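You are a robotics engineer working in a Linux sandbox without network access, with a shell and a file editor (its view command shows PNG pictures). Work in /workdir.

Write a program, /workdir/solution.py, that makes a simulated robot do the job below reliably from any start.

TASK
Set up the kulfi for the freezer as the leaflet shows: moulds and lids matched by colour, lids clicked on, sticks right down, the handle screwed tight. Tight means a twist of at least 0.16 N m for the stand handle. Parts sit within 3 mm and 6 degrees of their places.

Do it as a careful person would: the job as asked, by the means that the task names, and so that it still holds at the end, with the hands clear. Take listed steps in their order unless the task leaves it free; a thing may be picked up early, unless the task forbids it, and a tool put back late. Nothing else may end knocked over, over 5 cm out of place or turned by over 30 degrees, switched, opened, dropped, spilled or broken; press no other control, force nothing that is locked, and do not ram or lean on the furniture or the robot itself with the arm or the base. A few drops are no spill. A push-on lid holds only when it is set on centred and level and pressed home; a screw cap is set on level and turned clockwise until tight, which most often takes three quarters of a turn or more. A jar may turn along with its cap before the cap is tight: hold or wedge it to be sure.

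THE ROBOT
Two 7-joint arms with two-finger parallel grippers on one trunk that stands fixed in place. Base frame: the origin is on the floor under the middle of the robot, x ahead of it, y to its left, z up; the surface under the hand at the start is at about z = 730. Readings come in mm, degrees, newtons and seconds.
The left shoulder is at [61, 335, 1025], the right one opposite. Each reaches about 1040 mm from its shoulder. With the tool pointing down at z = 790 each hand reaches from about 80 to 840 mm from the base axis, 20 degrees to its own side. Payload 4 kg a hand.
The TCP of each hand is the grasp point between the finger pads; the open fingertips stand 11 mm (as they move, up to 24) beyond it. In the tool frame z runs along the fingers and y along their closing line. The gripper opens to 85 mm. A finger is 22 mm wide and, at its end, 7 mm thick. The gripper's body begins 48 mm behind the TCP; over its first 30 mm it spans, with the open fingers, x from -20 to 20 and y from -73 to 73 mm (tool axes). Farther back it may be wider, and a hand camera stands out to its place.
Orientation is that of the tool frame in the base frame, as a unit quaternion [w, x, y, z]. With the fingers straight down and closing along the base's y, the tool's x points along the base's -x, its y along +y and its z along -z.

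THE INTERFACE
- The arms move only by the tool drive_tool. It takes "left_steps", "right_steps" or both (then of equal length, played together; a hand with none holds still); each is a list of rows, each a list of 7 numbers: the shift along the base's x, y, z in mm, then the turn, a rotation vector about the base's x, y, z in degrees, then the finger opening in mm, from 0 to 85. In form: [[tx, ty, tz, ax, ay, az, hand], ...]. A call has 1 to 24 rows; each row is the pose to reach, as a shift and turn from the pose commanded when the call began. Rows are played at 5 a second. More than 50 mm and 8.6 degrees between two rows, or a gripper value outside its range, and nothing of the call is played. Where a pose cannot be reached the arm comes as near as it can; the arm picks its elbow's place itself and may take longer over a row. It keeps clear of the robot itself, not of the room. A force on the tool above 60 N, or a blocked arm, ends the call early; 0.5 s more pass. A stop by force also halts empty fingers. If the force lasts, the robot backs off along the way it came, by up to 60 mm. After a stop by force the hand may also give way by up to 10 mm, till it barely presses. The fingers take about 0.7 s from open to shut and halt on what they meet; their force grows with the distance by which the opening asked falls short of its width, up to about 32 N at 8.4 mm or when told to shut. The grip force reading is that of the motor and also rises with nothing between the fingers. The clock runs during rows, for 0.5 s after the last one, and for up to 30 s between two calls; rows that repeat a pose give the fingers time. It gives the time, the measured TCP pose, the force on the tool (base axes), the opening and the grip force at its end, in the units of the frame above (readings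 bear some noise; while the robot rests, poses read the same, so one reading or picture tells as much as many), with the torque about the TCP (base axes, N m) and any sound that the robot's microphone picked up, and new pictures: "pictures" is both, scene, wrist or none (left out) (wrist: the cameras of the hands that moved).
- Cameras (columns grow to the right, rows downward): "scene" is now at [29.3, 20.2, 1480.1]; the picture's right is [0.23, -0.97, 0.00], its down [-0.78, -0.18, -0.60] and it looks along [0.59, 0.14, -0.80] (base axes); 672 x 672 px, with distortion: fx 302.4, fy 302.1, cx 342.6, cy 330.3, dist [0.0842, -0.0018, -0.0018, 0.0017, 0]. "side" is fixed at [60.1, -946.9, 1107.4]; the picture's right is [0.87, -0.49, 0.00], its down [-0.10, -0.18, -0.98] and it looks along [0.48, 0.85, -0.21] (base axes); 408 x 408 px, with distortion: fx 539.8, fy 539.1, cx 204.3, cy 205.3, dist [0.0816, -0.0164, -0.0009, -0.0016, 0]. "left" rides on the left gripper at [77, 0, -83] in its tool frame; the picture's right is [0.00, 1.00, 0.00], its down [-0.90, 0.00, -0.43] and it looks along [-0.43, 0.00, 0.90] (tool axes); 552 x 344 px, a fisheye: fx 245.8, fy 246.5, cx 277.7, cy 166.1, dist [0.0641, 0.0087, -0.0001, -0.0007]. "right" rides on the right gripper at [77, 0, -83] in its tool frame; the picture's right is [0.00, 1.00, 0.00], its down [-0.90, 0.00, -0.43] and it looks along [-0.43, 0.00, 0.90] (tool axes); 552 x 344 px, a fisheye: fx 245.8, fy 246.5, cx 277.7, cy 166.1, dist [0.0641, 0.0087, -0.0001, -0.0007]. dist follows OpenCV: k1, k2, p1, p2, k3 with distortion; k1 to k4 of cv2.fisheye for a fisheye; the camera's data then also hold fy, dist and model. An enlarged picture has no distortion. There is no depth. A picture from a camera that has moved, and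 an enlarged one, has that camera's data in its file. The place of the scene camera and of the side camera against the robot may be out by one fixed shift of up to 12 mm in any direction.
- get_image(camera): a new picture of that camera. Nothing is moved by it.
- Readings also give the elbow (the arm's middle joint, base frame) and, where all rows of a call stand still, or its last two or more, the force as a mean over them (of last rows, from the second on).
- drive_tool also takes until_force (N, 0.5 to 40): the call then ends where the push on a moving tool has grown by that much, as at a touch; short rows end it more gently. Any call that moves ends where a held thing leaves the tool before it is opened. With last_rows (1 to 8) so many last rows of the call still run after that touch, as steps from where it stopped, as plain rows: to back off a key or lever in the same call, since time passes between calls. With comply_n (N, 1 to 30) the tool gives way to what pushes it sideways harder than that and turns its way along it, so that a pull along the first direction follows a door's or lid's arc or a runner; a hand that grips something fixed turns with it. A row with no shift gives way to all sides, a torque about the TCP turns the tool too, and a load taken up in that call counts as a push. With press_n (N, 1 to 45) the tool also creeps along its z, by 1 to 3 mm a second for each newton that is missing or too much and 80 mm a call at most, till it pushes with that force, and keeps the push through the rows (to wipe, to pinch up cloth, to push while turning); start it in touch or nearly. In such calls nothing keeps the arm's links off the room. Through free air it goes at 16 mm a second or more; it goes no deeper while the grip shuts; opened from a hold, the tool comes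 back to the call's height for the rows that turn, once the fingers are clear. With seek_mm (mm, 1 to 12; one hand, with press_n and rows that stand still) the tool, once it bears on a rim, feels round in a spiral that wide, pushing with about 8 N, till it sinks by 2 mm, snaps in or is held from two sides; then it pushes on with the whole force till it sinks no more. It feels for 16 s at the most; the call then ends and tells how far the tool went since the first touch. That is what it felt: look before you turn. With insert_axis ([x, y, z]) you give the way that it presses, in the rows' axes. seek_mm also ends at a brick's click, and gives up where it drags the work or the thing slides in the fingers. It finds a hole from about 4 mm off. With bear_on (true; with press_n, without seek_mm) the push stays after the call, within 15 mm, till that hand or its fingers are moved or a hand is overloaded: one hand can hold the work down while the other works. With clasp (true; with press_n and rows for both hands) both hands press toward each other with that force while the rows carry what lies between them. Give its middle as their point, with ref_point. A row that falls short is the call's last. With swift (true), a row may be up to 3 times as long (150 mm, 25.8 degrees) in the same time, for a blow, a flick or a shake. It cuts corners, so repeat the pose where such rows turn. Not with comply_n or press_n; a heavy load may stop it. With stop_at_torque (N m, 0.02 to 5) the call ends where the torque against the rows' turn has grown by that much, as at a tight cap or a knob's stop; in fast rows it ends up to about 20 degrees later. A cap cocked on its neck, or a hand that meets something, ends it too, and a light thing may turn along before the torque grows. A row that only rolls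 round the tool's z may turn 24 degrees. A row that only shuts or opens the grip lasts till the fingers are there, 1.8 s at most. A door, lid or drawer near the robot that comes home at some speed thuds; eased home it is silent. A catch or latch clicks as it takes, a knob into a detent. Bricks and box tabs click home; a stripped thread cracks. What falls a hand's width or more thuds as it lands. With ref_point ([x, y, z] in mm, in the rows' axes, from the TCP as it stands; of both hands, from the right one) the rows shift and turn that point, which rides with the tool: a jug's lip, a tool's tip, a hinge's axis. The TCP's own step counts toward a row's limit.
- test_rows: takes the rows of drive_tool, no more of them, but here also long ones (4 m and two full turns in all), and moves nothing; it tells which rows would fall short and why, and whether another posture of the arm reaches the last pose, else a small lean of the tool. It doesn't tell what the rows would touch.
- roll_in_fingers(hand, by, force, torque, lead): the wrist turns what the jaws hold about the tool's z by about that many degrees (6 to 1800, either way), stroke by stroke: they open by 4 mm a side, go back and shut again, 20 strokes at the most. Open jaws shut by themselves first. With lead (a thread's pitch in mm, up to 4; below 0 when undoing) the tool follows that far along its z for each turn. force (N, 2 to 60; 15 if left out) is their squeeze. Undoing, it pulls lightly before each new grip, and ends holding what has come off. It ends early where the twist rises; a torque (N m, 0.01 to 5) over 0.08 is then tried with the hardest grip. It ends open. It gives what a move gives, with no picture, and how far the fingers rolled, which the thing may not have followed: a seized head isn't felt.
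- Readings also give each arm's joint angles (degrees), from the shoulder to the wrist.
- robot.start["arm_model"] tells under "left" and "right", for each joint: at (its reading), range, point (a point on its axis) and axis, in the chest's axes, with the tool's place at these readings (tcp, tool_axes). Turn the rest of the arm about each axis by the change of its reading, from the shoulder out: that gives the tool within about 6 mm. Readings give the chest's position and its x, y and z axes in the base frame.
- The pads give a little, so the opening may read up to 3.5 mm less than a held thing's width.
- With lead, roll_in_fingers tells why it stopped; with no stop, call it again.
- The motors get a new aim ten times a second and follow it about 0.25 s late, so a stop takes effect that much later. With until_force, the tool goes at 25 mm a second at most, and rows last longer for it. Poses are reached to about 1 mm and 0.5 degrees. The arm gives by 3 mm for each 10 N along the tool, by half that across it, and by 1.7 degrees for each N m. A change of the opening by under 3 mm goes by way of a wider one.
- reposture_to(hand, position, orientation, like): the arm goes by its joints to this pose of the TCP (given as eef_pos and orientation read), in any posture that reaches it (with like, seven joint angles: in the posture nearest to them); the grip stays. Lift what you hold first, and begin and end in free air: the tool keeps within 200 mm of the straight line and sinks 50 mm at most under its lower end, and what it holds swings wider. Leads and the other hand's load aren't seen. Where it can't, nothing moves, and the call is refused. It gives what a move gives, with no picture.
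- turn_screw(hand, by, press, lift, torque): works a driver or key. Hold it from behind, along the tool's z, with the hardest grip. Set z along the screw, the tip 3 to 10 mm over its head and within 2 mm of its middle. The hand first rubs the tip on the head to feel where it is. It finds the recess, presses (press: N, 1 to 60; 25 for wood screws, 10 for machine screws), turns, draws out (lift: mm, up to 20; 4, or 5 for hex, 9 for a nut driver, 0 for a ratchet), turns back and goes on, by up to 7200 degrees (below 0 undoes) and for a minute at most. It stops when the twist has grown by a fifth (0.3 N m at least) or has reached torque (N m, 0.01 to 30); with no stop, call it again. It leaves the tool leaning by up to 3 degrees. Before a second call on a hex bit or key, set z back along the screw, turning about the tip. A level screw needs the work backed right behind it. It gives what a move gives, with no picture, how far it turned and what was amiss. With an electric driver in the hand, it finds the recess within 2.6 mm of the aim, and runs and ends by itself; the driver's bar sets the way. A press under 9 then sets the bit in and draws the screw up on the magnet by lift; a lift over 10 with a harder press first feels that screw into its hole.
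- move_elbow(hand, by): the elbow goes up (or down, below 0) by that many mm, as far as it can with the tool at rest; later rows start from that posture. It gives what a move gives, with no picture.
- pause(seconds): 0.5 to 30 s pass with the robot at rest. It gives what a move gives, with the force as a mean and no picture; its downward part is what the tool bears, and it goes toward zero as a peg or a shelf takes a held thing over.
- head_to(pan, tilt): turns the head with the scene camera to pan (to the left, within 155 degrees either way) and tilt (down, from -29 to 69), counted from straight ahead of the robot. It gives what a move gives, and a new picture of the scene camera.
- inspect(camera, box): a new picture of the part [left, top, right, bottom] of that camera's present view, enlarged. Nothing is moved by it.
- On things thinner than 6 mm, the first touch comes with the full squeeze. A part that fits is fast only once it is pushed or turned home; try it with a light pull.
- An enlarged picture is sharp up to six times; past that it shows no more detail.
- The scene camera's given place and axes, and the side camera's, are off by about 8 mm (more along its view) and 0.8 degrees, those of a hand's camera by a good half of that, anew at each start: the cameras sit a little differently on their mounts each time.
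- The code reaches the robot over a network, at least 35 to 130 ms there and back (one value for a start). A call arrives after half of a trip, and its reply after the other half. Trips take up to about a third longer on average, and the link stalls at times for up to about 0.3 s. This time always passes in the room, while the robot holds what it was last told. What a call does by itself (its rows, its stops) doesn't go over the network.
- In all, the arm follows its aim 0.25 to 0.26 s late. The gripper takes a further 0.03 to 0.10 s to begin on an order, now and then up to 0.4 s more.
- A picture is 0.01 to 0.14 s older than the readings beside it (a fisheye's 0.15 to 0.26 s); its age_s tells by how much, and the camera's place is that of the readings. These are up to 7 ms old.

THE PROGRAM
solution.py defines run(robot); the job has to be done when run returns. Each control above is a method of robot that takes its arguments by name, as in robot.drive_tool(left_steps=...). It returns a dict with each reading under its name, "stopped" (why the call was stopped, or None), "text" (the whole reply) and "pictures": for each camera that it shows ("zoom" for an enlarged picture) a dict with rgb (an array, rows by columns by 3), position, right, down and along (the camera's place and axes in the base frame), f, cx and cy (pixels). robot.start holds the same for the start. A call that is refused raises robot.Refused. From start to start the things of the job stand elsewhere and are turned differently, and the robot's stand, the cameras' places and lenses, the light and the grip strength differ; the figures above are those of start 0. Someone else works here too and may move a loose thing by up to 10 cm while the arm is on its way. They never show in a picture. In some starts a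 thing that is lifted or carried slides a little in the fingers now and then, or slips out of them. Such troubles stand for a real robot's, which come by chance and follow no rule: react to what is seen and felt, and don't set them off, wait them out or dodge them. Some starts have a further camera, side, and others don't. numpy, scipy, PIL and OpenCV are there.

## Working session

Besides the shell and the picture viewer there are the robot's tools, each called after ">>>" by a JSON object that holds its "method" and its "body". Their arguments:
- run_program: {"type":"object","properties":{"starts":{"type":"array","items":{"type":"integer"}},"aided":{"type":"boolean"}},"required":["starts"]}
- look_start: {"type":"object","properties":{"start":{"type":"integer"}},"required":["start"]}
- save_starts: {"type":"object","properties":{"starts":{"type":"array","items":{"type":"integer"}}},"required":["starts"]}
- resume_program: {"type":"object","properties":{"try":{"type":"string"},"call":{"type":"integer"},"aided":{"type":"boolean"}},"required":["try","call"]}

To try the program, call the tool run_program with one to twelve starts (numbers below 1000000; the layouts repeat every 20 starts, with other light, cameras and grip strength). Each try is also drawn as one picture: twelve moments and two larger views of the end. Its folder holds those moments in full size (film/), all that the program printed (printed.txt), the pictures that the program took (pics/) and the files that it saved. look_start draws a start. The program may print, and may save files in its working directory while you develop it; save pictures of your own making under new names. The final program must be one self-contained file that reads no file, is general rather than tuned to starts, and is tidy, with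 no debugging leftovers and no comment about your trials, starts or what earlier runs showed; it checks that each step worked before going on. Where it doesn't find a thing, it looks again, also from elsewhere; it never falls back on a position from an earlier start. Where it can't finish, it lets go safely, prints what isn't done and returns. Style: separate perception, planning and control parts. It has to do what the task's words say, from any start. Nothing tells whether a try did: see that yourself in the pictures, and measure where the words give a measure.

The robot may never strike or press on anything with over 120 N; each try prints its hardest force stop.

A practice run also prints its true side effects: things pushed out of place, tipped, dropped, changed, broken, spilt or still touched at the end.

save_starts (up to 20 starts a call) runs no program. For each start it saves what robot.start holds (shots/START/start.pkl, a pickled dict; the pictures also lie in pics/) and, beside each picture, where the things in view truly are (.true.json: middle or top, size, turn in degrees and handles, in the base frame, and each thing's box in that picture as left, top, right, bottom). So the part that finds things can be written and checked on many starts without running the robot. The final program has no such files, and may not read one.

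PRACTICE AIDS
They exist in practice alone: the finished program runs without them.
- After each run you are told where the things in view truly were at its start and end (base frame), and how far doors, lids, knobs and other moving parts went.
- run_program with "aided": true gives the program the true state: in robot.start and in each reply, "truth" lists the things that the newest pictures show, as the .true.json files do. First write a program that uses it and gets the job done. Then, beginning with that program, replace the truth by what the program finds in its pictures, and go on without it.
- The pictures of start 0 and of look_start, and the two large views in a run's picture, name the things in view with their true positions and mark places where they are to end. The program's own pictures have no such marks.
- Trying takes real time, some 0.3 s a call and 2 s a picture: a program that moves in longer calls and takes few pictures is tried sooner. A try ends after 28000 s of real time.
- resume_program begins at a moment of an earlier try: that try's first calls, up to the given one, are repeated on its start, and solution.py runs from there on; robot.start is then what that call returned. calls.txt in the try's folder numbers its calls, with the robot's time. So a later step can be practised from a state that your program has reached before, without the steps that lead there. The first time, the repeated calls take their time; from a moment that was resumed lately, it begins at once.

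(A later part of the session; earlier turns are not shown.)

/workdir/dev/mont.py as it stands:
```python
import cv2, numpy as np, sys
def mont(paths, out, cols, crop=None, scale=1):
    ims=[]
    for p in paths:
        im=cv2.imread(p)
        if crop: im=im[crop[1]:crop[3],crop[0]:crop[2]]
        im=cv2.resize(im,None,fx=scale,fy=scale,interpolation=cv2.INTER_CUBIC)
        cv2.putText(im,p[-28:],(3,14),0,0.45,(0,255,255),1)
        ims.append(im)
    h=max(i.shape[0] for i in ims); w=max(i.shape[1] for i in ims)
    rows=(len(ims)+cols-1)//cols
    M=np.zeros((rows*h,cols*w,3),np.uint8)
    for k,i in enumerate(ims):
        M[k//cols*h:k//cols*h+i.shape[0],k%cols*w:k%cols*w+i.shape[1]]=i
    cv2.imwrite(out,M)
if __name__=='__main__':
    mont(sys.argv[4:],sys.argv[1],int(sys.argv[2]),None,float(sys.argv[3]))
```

View /workdir/dev/v/a.png

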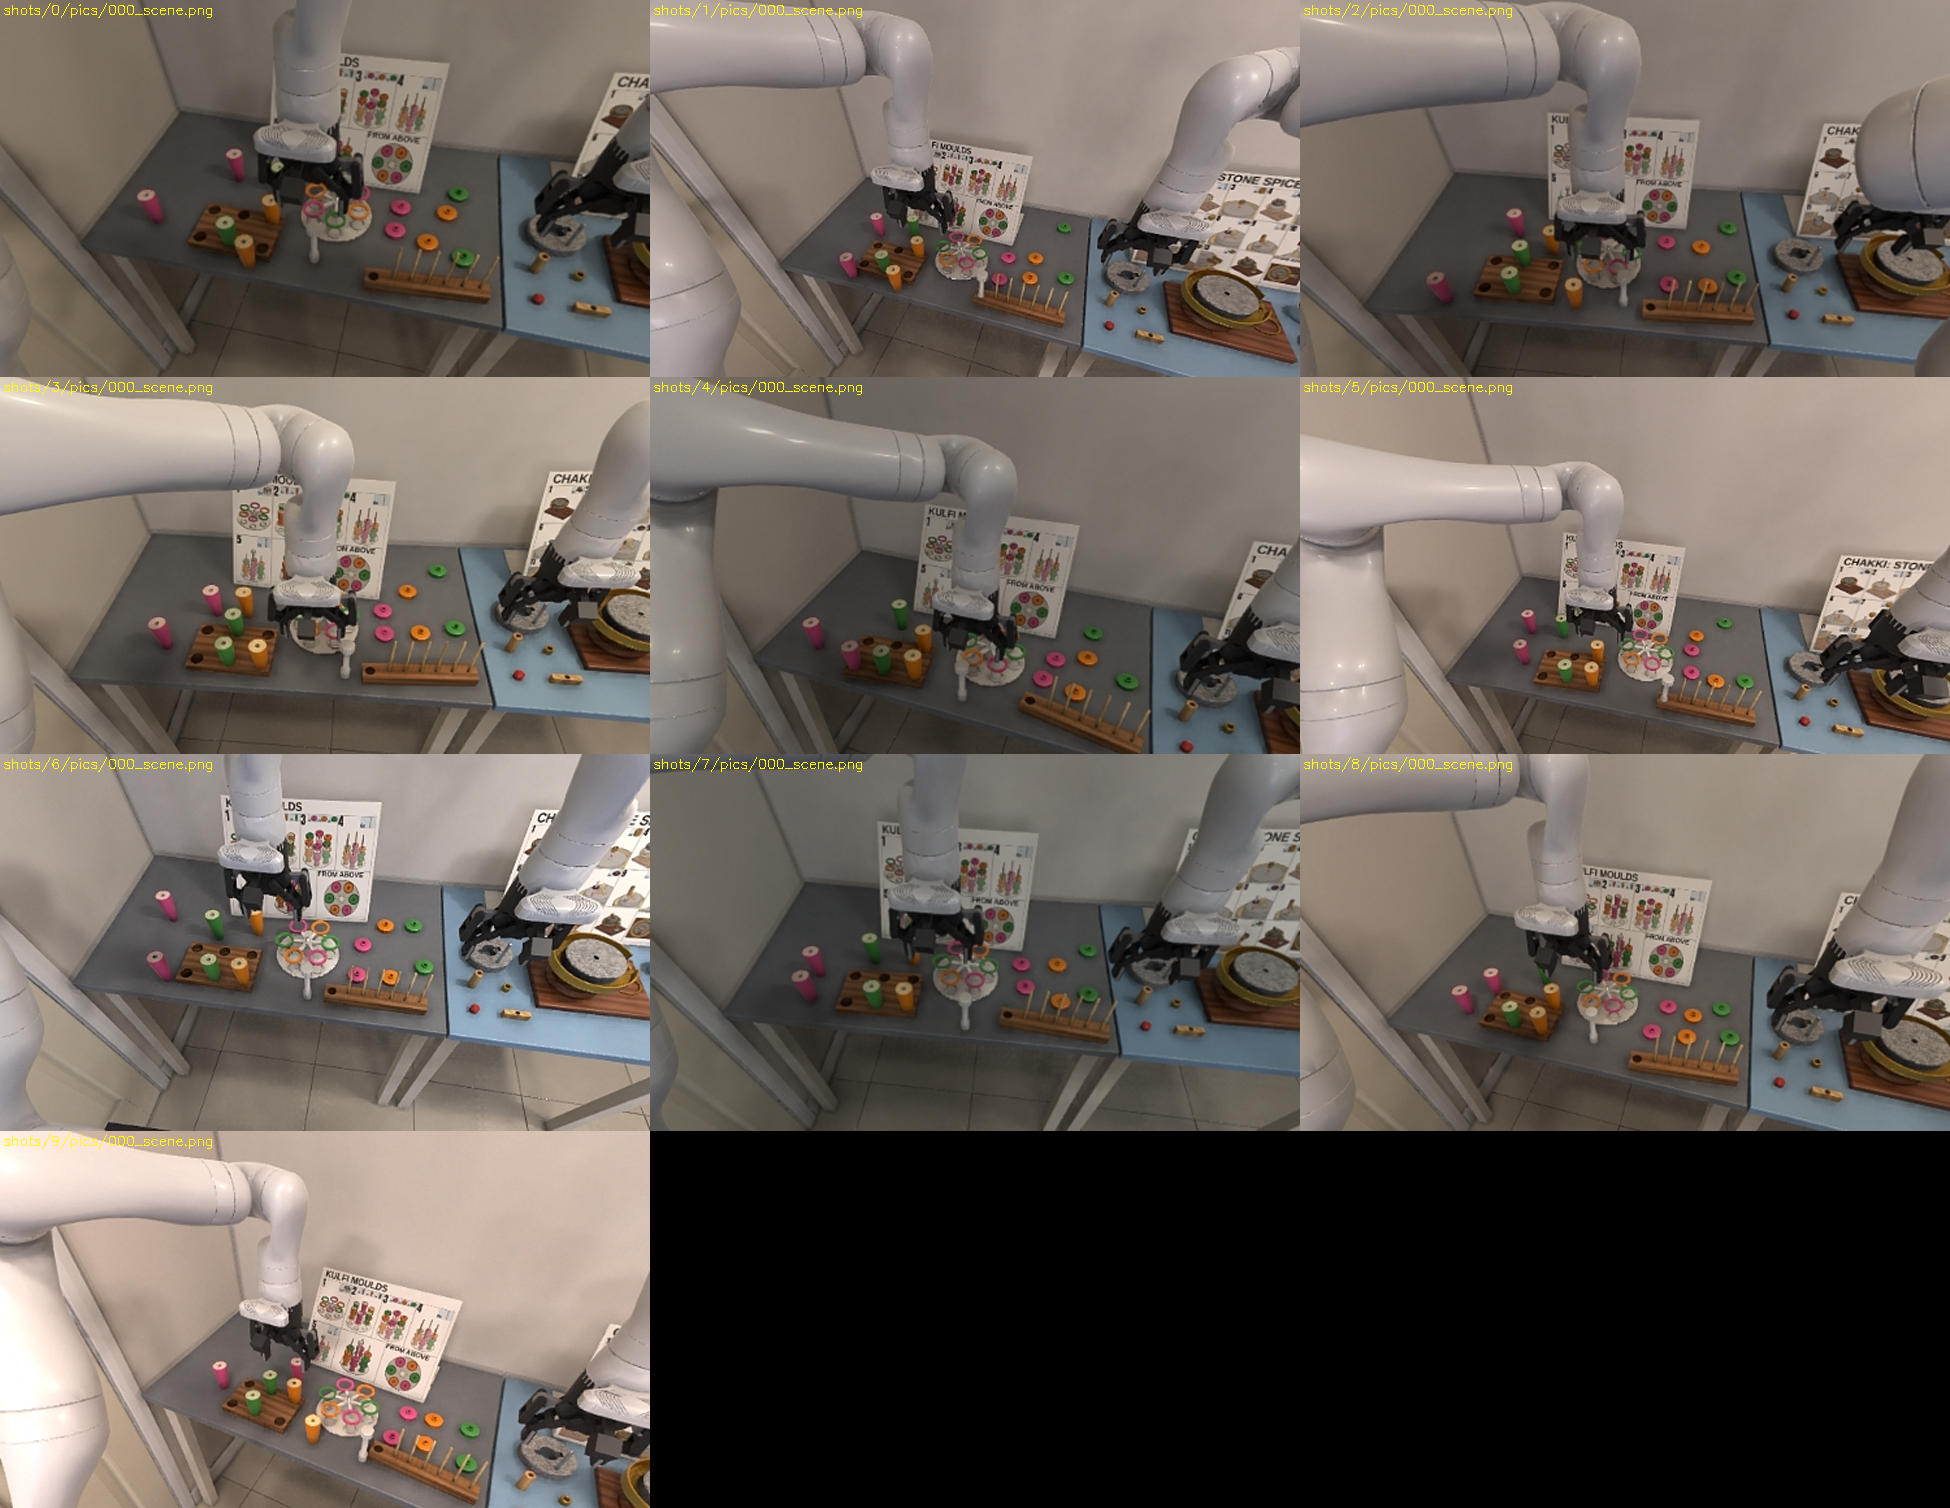

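View /workdir/dev/v/b.png

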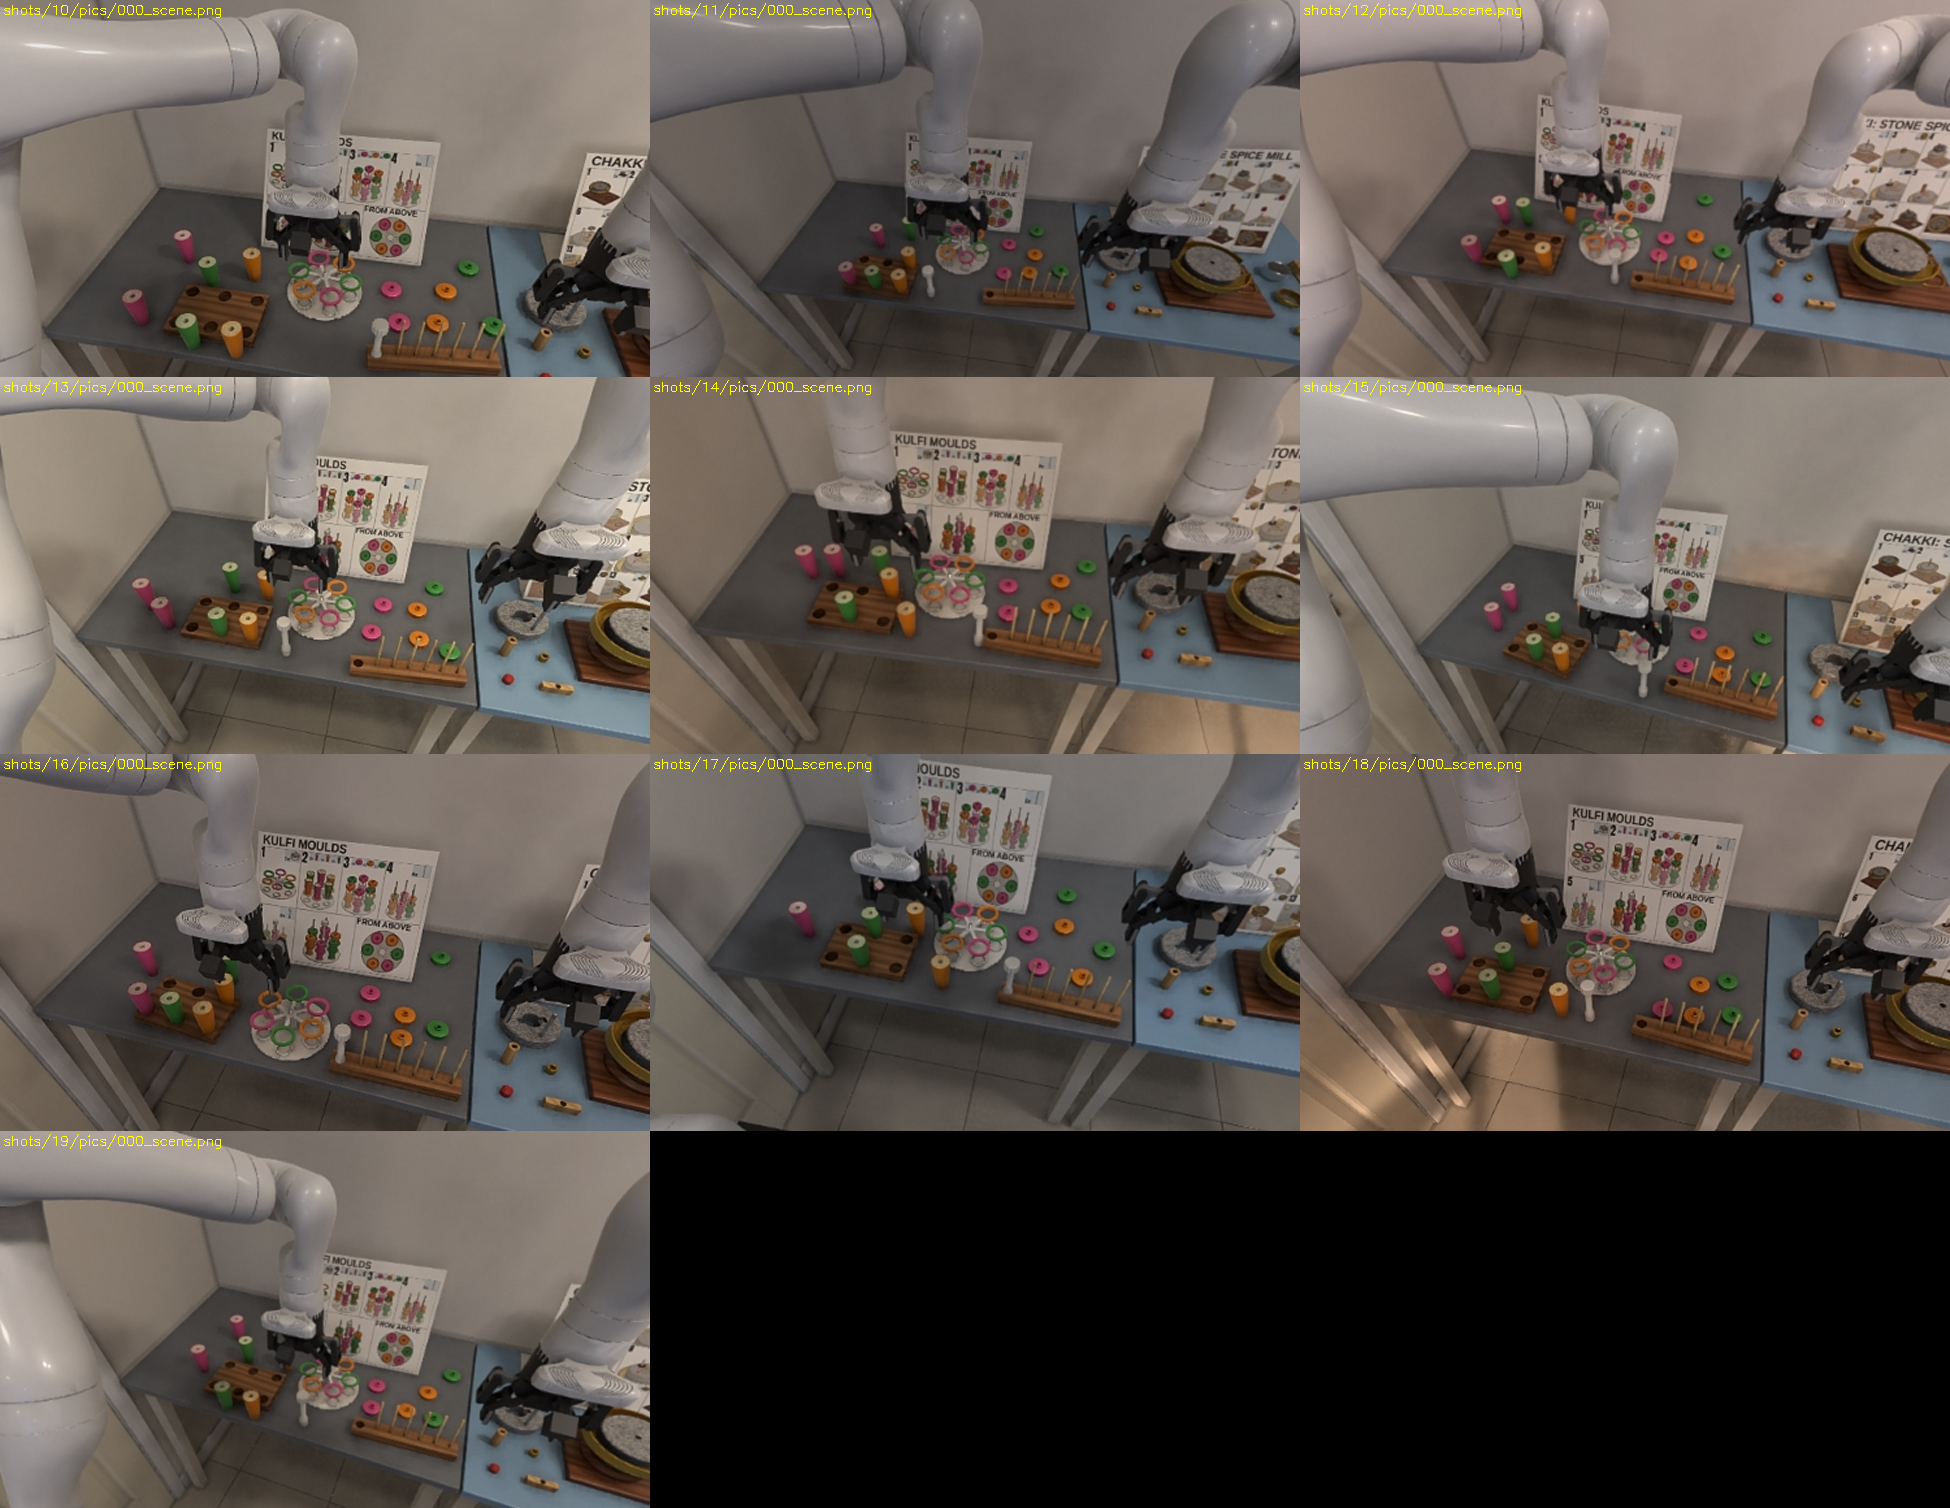

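```bash
cd /workdir; cat > solution.py <<'EOF'
import numpy as np, json
def run(robot):
    s=robot.start
    print(list(s.keys()))
    print(json.dumps(s.get('truth'),default=str)[:3000])
    p=np.array(s['left_eef_pos'])
    tgt=np.array([350,520,1100.])
    d=tgt-p
    n=int(np.ceil(np.linalg.norm(d)/45))
    r=robot.drive_tool(left_steps=[list(d*(i+1)/n)+[0,0,0,85] for i in range(n)],pictures='both')
    print(r['text'])
    print(list(r.keys()))
    for box in [(300,160,460,290),(305,165,380,230),(370,165,450,230),(305,220,380,285),(370,220,450,285),(320,255,400,345),(370,265,490,370),(235,270,330,345)]:
        r=robot.inspect(camera='scene',box=list(box))
        print(r['text'])
        print({k:(v if k!='rgb' else v.shape) for k,v in r['pictures']['zoom'].items()})
        print(r.get('truth'))
    r=robot.inspect(camera='side',box=[230,110,400,260])
    r=robot.inspect(camera='side',box=[150,190,300,320])
EOF
```

```text
(no output)
```

>>> {"method": "run_program", "body": {"starts": [0], "aided": true}}

```text
start 0: the program ran to its end; ended at 6 s after 11 calls; force stops 0; side effects: none; picture: runs/002_start0/film.png
truly, at the start (base frame, mm): kulfi stand middle [721.0, 145.0, 764.0], turned 9.0 degrees; green kulfi mould middle [772.0, 306.0, 774.0], turned -155.0 degrees; kulfi stick middle [542.0, -19.0, 798.0], turned -84.0 degrees; orange kulfi mould middle [522.0, 311.0, 774.0], turned 8.0 degrees; kulfi stick middle [546.0, -55.0, 798.0], turned -84.0 degrees; pink kulfi mould middle [603.0, 582.0, 774.0], turned 21.0 degrees; kulfi stick middle [549.0, -91.0, 798.0], turned -84.0 degrees; green kulfi mould middle [560.0, 368.0, 779.0], turned -90.0 degrees; kulfi stick middle [553.0, -127.0, 798.0], turned -84.0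 degrees; orange kulfi mould middle [650.0, 290.0, 779.0], turned -90.0 degrees; kulfi stick middle [556.0, -162.0, 798.0], turned -84.0 degrees; pink kulfi mould middle [794.0, 434.0, 774.0], turned -21.0 degrees; kulfi stick middle [560.0, -198.0, 798.0], turned -84.0 degrees; green mould lid middle [646.0, -167.0, 739.0], turned -171.0 degrees; orange mould lid middle [674.0, -86.0, 739.0], turned 165.0 degrees; pink mould lid middle [776.0, -11.0, 739.0], turned -37.0 degrees
truly, at the end (base frame, mm): kulfi stand middle [721.0, 145.0, 764.0], turned 9.0 degrees; green kulfi mould middle [772.0, 306.0, 774.0], turned -155.0 degrees; kulfi stick middle [542.0, -19.0, 798.0], turned -84.0 degrees; orange kulfi mould middle [522.0, 311.0, 774.0], turned 8.0 degrees; kulfi stick middle [546.0, -55.0, 798.0], turned -84.0 degrees; pink kulfi mould middle [603.0, 582.0, 774.0], turned 21.0 degrees; kulfi stick middle [549.0, -91.0, 798.0], turned -84.0 degrees; green kulfi mould middle [560.0, 368.0, 779.0], turned -90.0 degrees; kulfi stick middle [553.0, -127.0, 798.0], turned -84.0 degrees; orange kulfi mould middle [650.0, 290.0, 779.0], turned -90.0 degrees; kulfi stick middle [556.0, -162.0, 798.0], turned -84.0 degrees; pink kulfi mould middle [794.0, 434.0, 774.0], turned -21.0 degrees; kulfi stick middle [560.0, -198.0, 798.0], turned -84.0 degrees; green mould lid middle [646.0, -167.0, 739.0], turned -171.0 degrees; orange mould lid middle [674.0, -86.0, 739.0], turned 165.0 degrees; pink mould lid middle [776.0, -11.0, 739.0], turned -37.0 degrees
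y([ 0.2306, -0.9731,  0.    ]), 'down': array([-0.7767, -0.1841, -0.6024]), 'along': array([ 0.5861,  0.1389, -0.7982]), 'f': 2160.8, 'cx': 762.0, 'cy': 498.0, 'age_s': 0.034, 'rgb': (672, 672, 3)}
[{'name': 'kulfi stand', 'centre': [721.0, 145.0, 764.0], 'size': [180.0, 180.0, 68.0], 'yaw': 9.0, 'tilt': 0, 'foot_top_z': [730.0, 798.0]}, {'name': 'green kulfi mould', 'centre': [772.0, 306.0, 774.0], 'size': [41.0, 41.0, 88.0], 'yaw': -155.0, 'tilt': 0, 'foot_top_z': [730.0, 818.0]}, {'name': 'kulfi stick', 'centre': [542.0, -19.0, 798.0], 'size': [6.0, 6.0, 125.0], 'yaw': -84.0, 'tilt': 2, 'foot_top_z': [735.0, 860.0]}, {'name': 'orange kulfi mould', 'centre': [522.0, 311.0, 774.0], 'size': [41.0, 41.0, 88.0], 'yaw': 8.0, 'tilt': 0, 'foot_top_z': [730.0, 818.0]}, {'name': 'kulfi stick', 'centre': [546.0, -55.0, 798.0], 'size': [6.0, 6.0, 125.0], 'yaw': -84.0, 'tilt': 2, 'foot_top_z': [735.0, 860.0]}, {'name': 'pink kulfi mould', 'centre': [603.0, 582.0, 774.0], 'size': [41.0, 41.0, 88.0], 'yaw': 21.0, 'tilt': 0, 'foot_top_z': [730.0, 818.0]}, {'name': 'kulfi stick', 'centre': [549.0, -91.0, 798.0], 'size': [6.0, 6.0, 125.0], 'yaw': -84.0, 'tilt': 2, 'foot_top_z': [735.0, 860.0]}, {'name': 'green kulfi mould', 'centre': [560.0, 368.0, 779.0], 'size': [41.0, 41.0, 88.0], 'yaw': -90.0, 'tilt': 0, 'foot_top_z': [735.0, 823.0]}, {'name': 'kulfi stick', 'centre': [553.0, -127.0, 798.0], 'size': [6.0, 6.0, 125.0], 'yaw': -84.0, 'tilt': 2, 'foot_top_z': [735.0, 860.0]}, {'name': 'orange kulfi mould', 'centre': [650.0, 290.0, 779.0], 'size': [41.0, 41.0, 88.0], 'yaw': -90.0, 'tilt': 0, 'foot_top_z': [735.0, 823.0]}, {'name': 'kulfi stick', 'centre': [556.0, -162.0, 798.0], 'size': [6.0, 6.0, 125.0], 'yaw': -84.0, 'tilt': 2, 'foot_top_z': [735.0, 860.0]}, {'name': 'pink kulfi mould',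 'centre': [794.0, 434.0, 774.0], 'size': [41.0, 41.0, 88.0], 'yaw': -21.0, 'tilt': 0, 'foot_top_z': [730.0, 818.0]}, {'name': 'kulfi stick', 'centre': [560.0, -198.0, 798.0], 'size': [6.0, 6.0, 125.0], 'yaw': -84.0, 'tilt': 2, 'foot_top_z': [735.0, 860.0]}, {'name': 'green mould lid', 'centre': [646.0, -167.0, 739.0], 'size': [48.0, 48.0, 19.0], 'yaw': -171.0, 'tilt': 0, 'foot_top_z': [730.0, 749.0]}, {'name': 'orange mould lid', 'centre': [674.0, -86.0, 739.0], 'size': [48.0, 48.0, 19.0], 'yaw': 165.0, 'tilt': 0, 'foot_top_z': [730.0, 749.0]}, {'name': 'pink mould lid', 'centre': [776.0, -11.0, 739.0], 'size': [48.0, 48.0, 19.0], 'yaw': -37.0, 'tilt': 0, 'foot_top_z': [730.0, 749.0]}]
```

```bash
cd /workdir; ls runs/002_start0 runs/002_start0/*/; cat runs/002_start0/calls.txt; cut -c1-400 runs/002_start0/printed.txt | head -60
```

```text
runs/002_start0:
calls.txt
film
film.png
pics
printed.txt
solution.py

runs/002_start0/film/:
00_0s.png
01_0s.png
02_0s.png
03_4s.png
04_4s.png
05_4s.png
06_4s.png
07_4s.png
08_4s.png
09_6s.png
10_6s.png
11_6s.png

runs/002_start0/pics/:
000_left.json
000_left.png
000_right.json
000_right.png
000_scene.json
000_scene.png
000_side.json
000_side.png
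001_left.json
001_left.png
001_scene.json
001_scene.png
002_zoom.json
002_zoom.png
003_zoom.json
003_zoom.png
004_zoom.json
004_zoom.png
005_zoom.json
005_zoom.png
006_zoom.json
006_zoom.png
007_zoom.json
007_zoom.png
008_zoom.json
008_zoom.png
009_zoom.json
009_zoom.png
010_zoom.json
010_zoom.png
011_zoom.json
011_zoom.png
1 4.2 s drive_tool
2 4.3 s inspect
3 4.5 s inspect
4 4.6 s inspect
5 4.7 s inspect
6 4.8 s inspect
7 4.9 s inspect
8 5.0 s inspect
9 5.2 s inspect
10 5.4 s inspect
11 5.5 s inspect
['stopped', 'text', 't', 'left_eef_pos', 'left_orientation', 'left_wrist_force', 'left_wrist_torque', 'left_finger_gap', 'left_grasp_force', 'left_joint angles', 'left_elbow', 'right_eef_pos', 'right_orientation', 'right_wrist_force', 'right_wrist_torque', 'right_finger_gap', 'right_grasp_force', 'right_joint angles', 'right_elbow', 'chest position', 'chest axes', 'head pan, tilt', 'truth', 'pictu
[{"name": "kulfi stand", "centre": [721.0, 145.0, 764.0], "size": [180.0, 180.0, 68.0], "yaw": 9.0, "tilt": 0, "foot_top_z": [730.0, 798.0]}, {"name": "green kulfi mould", "centre": [772.0, 306.0, 774.0], "size": [41.0, 41.0, 88.0], "yaw": -155.0, "tilt": 0, "foot_top_z": [730.0, 818.0]}, {"name": "kulfi stick", "centre": [542.0, -19.0, 798.0], "size": [6.0, 6.0, 125.0], "yaw": -84.0, "tilt": 2, "
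t: 4.2
left_eef_pos: [350.5, 519.9, 1100.4]
left_orientation: [0.0, 0.0, 1.0, 0.0]
left_wrist_force: [-0.8, 0.0, -0.2]
left_wrist_torque: [0.01, 0.0, 0.01]
left_finger_gap: 85.3
left_grasp_force: 0.1
left_joint angles: [-92.2, 32.6, -98.2, 90.0, 32.4, 94.4, 175.4]
left_elbow: [39.3, 551.9, 1383.0]
right_eef_pos: [484.7, -246.1, 1031.2]
right_orientation: [0.0, 0.001, 1.0, 0.0]
right_wrist_force: [0.2, -0.1, 0.0]
right_wrist_torque: [0.01, 0.01, 0.01]
right_finger_gap: 85.1
right_grasp_force: 0.1
right_joint angles: [-30.2, 33.1, -69.2, 86.1, 31.0, 82.1, 139.9]
right_elbow: [246.8, -450.8, 1380.3]
left joints allow a turn about the tool's z of: [20.0, -360.0]
chest position: [-0.0, -0.1, 1024.8]
chest axes: [[1.0, 0.0, 0.0], [0.0, 1.0, 0.0], [0.0, 0.0, 1.0]]
head pan, tilt: [13.3, 53.0]
['stopped', 'text', 't', 'left_eef_pos', 'left_orientation', 'left_wrist_force', 'left_wrist_torque', 'left_finger_gap', 'left_grasp_force', 'left_joint angles', 'left_elbow', 'right_eef_pos', 'right_orientation', 'right_wrist_force', 'right_wrist_torque', 'right_finger_gap', 'right_grasp_force', 'right_joint angles', 'right_elbow', "left joints allow a turn about the tool's z of", 'chest position
4.25 times; it has an f, cx and cy of its own
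{'position': array([  29.3,   20.2, 1480.1]), 'right': array([ 0.2306, -0.9731,  0.    ]), 'down': array([-0.7767, -0.1841, -0.6024]), 'along': array([ 0.5861,  0.1389, -0.7982]), 'f': 1286.3, 'cx': 180.7, 'cy': 772.4, 'age_s': 0.024, 'rgb': (672, 672, 3)}
[{'name': 'kulfi stand', 'centre': [721.0, 145.0, 764.0], 'size': [180.0, 180.0, 68.0], 'yaw': 9.0, 'tilt': 0, 'foot_top_z': [730.0, 798.0]}, {'name': 'green kulfi mould', 'centre': [772.0, 306.0, 774.0], 'size': [41.0, 41.0, 88.0], 'yaw': -155.0, 'tilt': 0, 'foot_top_z': [730.0, 818.0]}, {'name': 'kulfi stick', 'centre': [542.0, -19.0, 798.0], 'size': [6.0, 6.0, 125.0], 'yaw': -84.0, 'tilt': 2, '
9.07 times; it has an f, cx and cy of its own
{'position': array([  29.3,   20.2, 1480.1]), 'right': array([ 0.2306, -0.9731,  0.    ]), 'down': array([-0.7767, -0.1841, -0.6024]), 'along': array([ 0.5861,  0.1389, -0.7982]), 'f': 2741.7, 'cx': 337.3, 'cy': 1516.0, 'age_s': 0.031, 'rgb': (672, 672, 3)}
[{'name': 'kulfi stand', 'centre': [721.0, 145.0, 764.0], 'size': [180.0, 180.0, 68.0], 'yaw': 9.0, 'tilt': 0, 'foot_top_z': [730.0, 798.0]}, {'name': 'green kulfi mould', 'centre': [772.0, 306.0, 774.0], 'size': [41.0, 41.0, 88.0], 'yaw': -155.0, 'tilt': 0, 'foot_top_z': [730.0, 818.0]}, {'name': 'kulfi stick', 'centre': [542.0, -19.0, 798.0], 'size': [6.0, 6.0, 125.0], 'yaw': -84.0, 'tilt': 2, '
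8.56 times; it has an f, cx and cy of its own
{'position': array([  29.3,   20.2, 1480.1]), 'right': array([ 0.2306, -0.9731,  0.    ]), 'down': array([-0.7767, -0.1841, -0.6024]), 'along': array([ 0.5861,  0.1389, -0.7982]), 'f': 2588.7, 'cx': -227.5, 'cy': 1445.3, 'age_s': 0.052, 'rgb': (672, 672, 3)}
[{'name': 'kulfi stand', 'centre': [721.0, 145.0, 764.0], 'size': [180.0, 180.0, 68.0], 'yaw': 9.0, 'tilt': 0, 'foot_top_z': [730.0, 798.0]}, {'name': 'green kulfi mould', 'centre': [772.0, 306.0, 774.0], 'size': [41.0, 41.0, 88.0], 'yaw': -155.0, 'tilt': 0, 'foot_top_z': [730.0, 818.0]}, {'name': 'kulfi stick', 'centre': [542.0, -19.0, 798.0], 'size': [6.0, 6.0, 125.0], 'yaw': -84.0, 'tilt': 2, '
8.99 times; it has an f, cx and cy of its own
{'position': array([  29.3,   20.2, 1480.1]), 'right': array([ 0.2306, -0.9731,  0.    ]), 'down': array([-0.7767, -0.1841, -0.6024]), 'along': array([ 0.5861,  0.1389, -0.7982]), 'f': 2719.5, 'cx': 337.3, 'cy': 1028.9, 'age_s': 0.029, 'rgb': (672, 672, 3)}
[{'name': 'kulfi stand', 'centre': [721.0, 145.0, 764.0], 'size': [180.0, 180.0, 68.0], 'yaw': 9.0, 'tilt': 0, 'foot_top_z': [730.0, 798.0]}, {'name': 'green kulfi mould', 'centre': [772.0, 306.0, 774.0], 'size': [41.0, 41.0, 88.0], 'yaw': -155.0, 'tilt': 0, 'foot_top_z': [730.0, 818.0]}, {'name': 'kulfi stick', 'centre': [542.0, -19.0, 798.0], 'size': [6.0, 6.0, 125.0], 'yaw': -84.0, 'tilt': 2, '
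8.52 times; it has an f, cx and cy of its own
{'position': array([  29.3,   20.2, 1480.1]), 'right': array([ 0.2306, -0.9731,  0.    ]), 'down': array([-0.7767, -0.1841, -0.6024]), 'along': array([ 0.5861,  0.1389, -0.7982]), 'f': 2576.4, 'cx': -229.7, 'cy': 989.9, 'age_s': 0.049, 'rgb': (672, 672, 3)}
[{'name': 'kulfi stand', 'centre': [721.0, 145.0, 764.0], 'size': [180.0, 180.0, 68.0], 'yaw': 9.0, 'tilt': 0, 'foot_top_z': [730.0, 798.0]}, {'name': 'green kulfi mould', 'centre': [772.0, 306.0, 774.0], 'size': [41.0, 41.0, 88.0], 'yaw': -155.0, 'tilt': 0, 'foot_top_z': [730.0, 818.0]}, {'name': 'kulfi stick', 'centre': [542.0, -19.0, 798.0], 'size': [6.0, 6.0, 125.0], 'yaw': -84.0, 'tilt': 2, '
7.50 times; it has an f, cx and cy of its own
{'position': array([  29.3,   20.2, 1480.1]), 'right': array([ 0.2306, -0.9731,  0.    ]), 'down': array([-0.7767, -0.1841, -0.6024]), 'along': array([ 0.5861,  0.1389, -0.7982]), 'f': 2268.2, 'cx': 206.2, 'cy': 561.5, 'age_s': 0.036, 'rgb': (672, 672, 3)}
[{'name': 'kulfi stand', 'centre': [721.0, 145.0, 764.0], 'size': [180.0, 180.0, 68.0], 'yaw': 9.0, 'tilt': 0, 'foot_top_z': [730.0, 798.0]}, {'name': 'green kulfi mould', 'centre': [772.0, 306.0, 774.0], 'size': [41.0, 41.0, 88.0], 'yaw': -155.0, 'tilt': 0, 'foot_top_z': [730.0, 818.0]}, {'name': 'kulfi stick', 'centre': [542.0, -19.0, 798.0], 'size': [6.0, 6.0, 125.0], 'yaw': -84.0, 'tilt': 2, '
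5.74 times; it has an f, cx and cy of its own
{'position': array([  29.3,   20.2, 1480.1]), 'right': array([ 0.2306, -0.9731,  0.    ]), 'down': array([-0.7767, -0.1841, -0.6024]), 'along': array([ 0.5861,  0.1389, -0.7982]), 'f': 1737.0, 'cx': -156.6, 'cy': 408.5, 'age_s': 0.047, 'rgb': (672, 672, 3)}
[{'name': 'kulfi stand', 'centre': [721.0, 145.0, 764.0], 'size': [180.0, 180.0, 68.0], 'yaw': 9.0, 'tilt': 0, 'foot_top_z': [730.0, 798.0]}, {'name': 'green kulfi mould', 'centre': [772.0, 306.0, 774.0], 'size': [41.0, 41.0, 88.0], 'yaw': -155.0, 'tilt': 0, 'foot_top_z': [730.0, 818.0]}, {'name': 'kulfi stick', 'centre': [542.0, -19.0, 798.0], 'size': [6.0, 6.0, 125.0], 'yaw': -84.0, 'tilt': 2, '
7.15 times; it has an f, cx and cy of its own
{'position': array([  29.3,   20.2, 1480.1]), 'right': array([ 0.2306, -0.9731,  0.    ]), 'down': array([-0.7767, -0.1841, -0.6024]), 'along': array([ 0.5861,  0.1389, -0.7982]), 'f': 2160.8, 'cx': 762.0, 'cy': 498.0, 'age_s': 0.034, 'rgb': (672, 672, 3)}
[{'name': 'kulfi stand', 'centre': [721.0, 145.0, 764.0], 'size': [180.0, 180.0, 68.0], 'yaw': 9.0, 'tilt': 0, 'foot_top_z': [730.0, 798.0]}, {'name': 'green kulfi mould', 'centre': [772.0, 306.0, 774.0], 'size': [41.0, 41.0, 88.0], 'yaw': -155.0, 'tilt': 0, 'foot_top_z': [730.0, 818.0]}, {'name': 'kulfi stick', 'centre': [542.0, -19.0, 798.0], 'size': [6.0, 6.0, 125.0], 'yaw': -84.0, 'tilt': 2, '
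```

```bash
cd /workdir; python3 dev/mont.py dev/v/a.png 2 1 runs/002_start0/pics/00[3-6]_zoom.png;  python3 dev/mont.py dev/v/b.png 3 1 runs/002_start0/pics/00[2789]_zoom.png runs/002_start0/pics/01*_zoom.png
```

```text
(no output)
```

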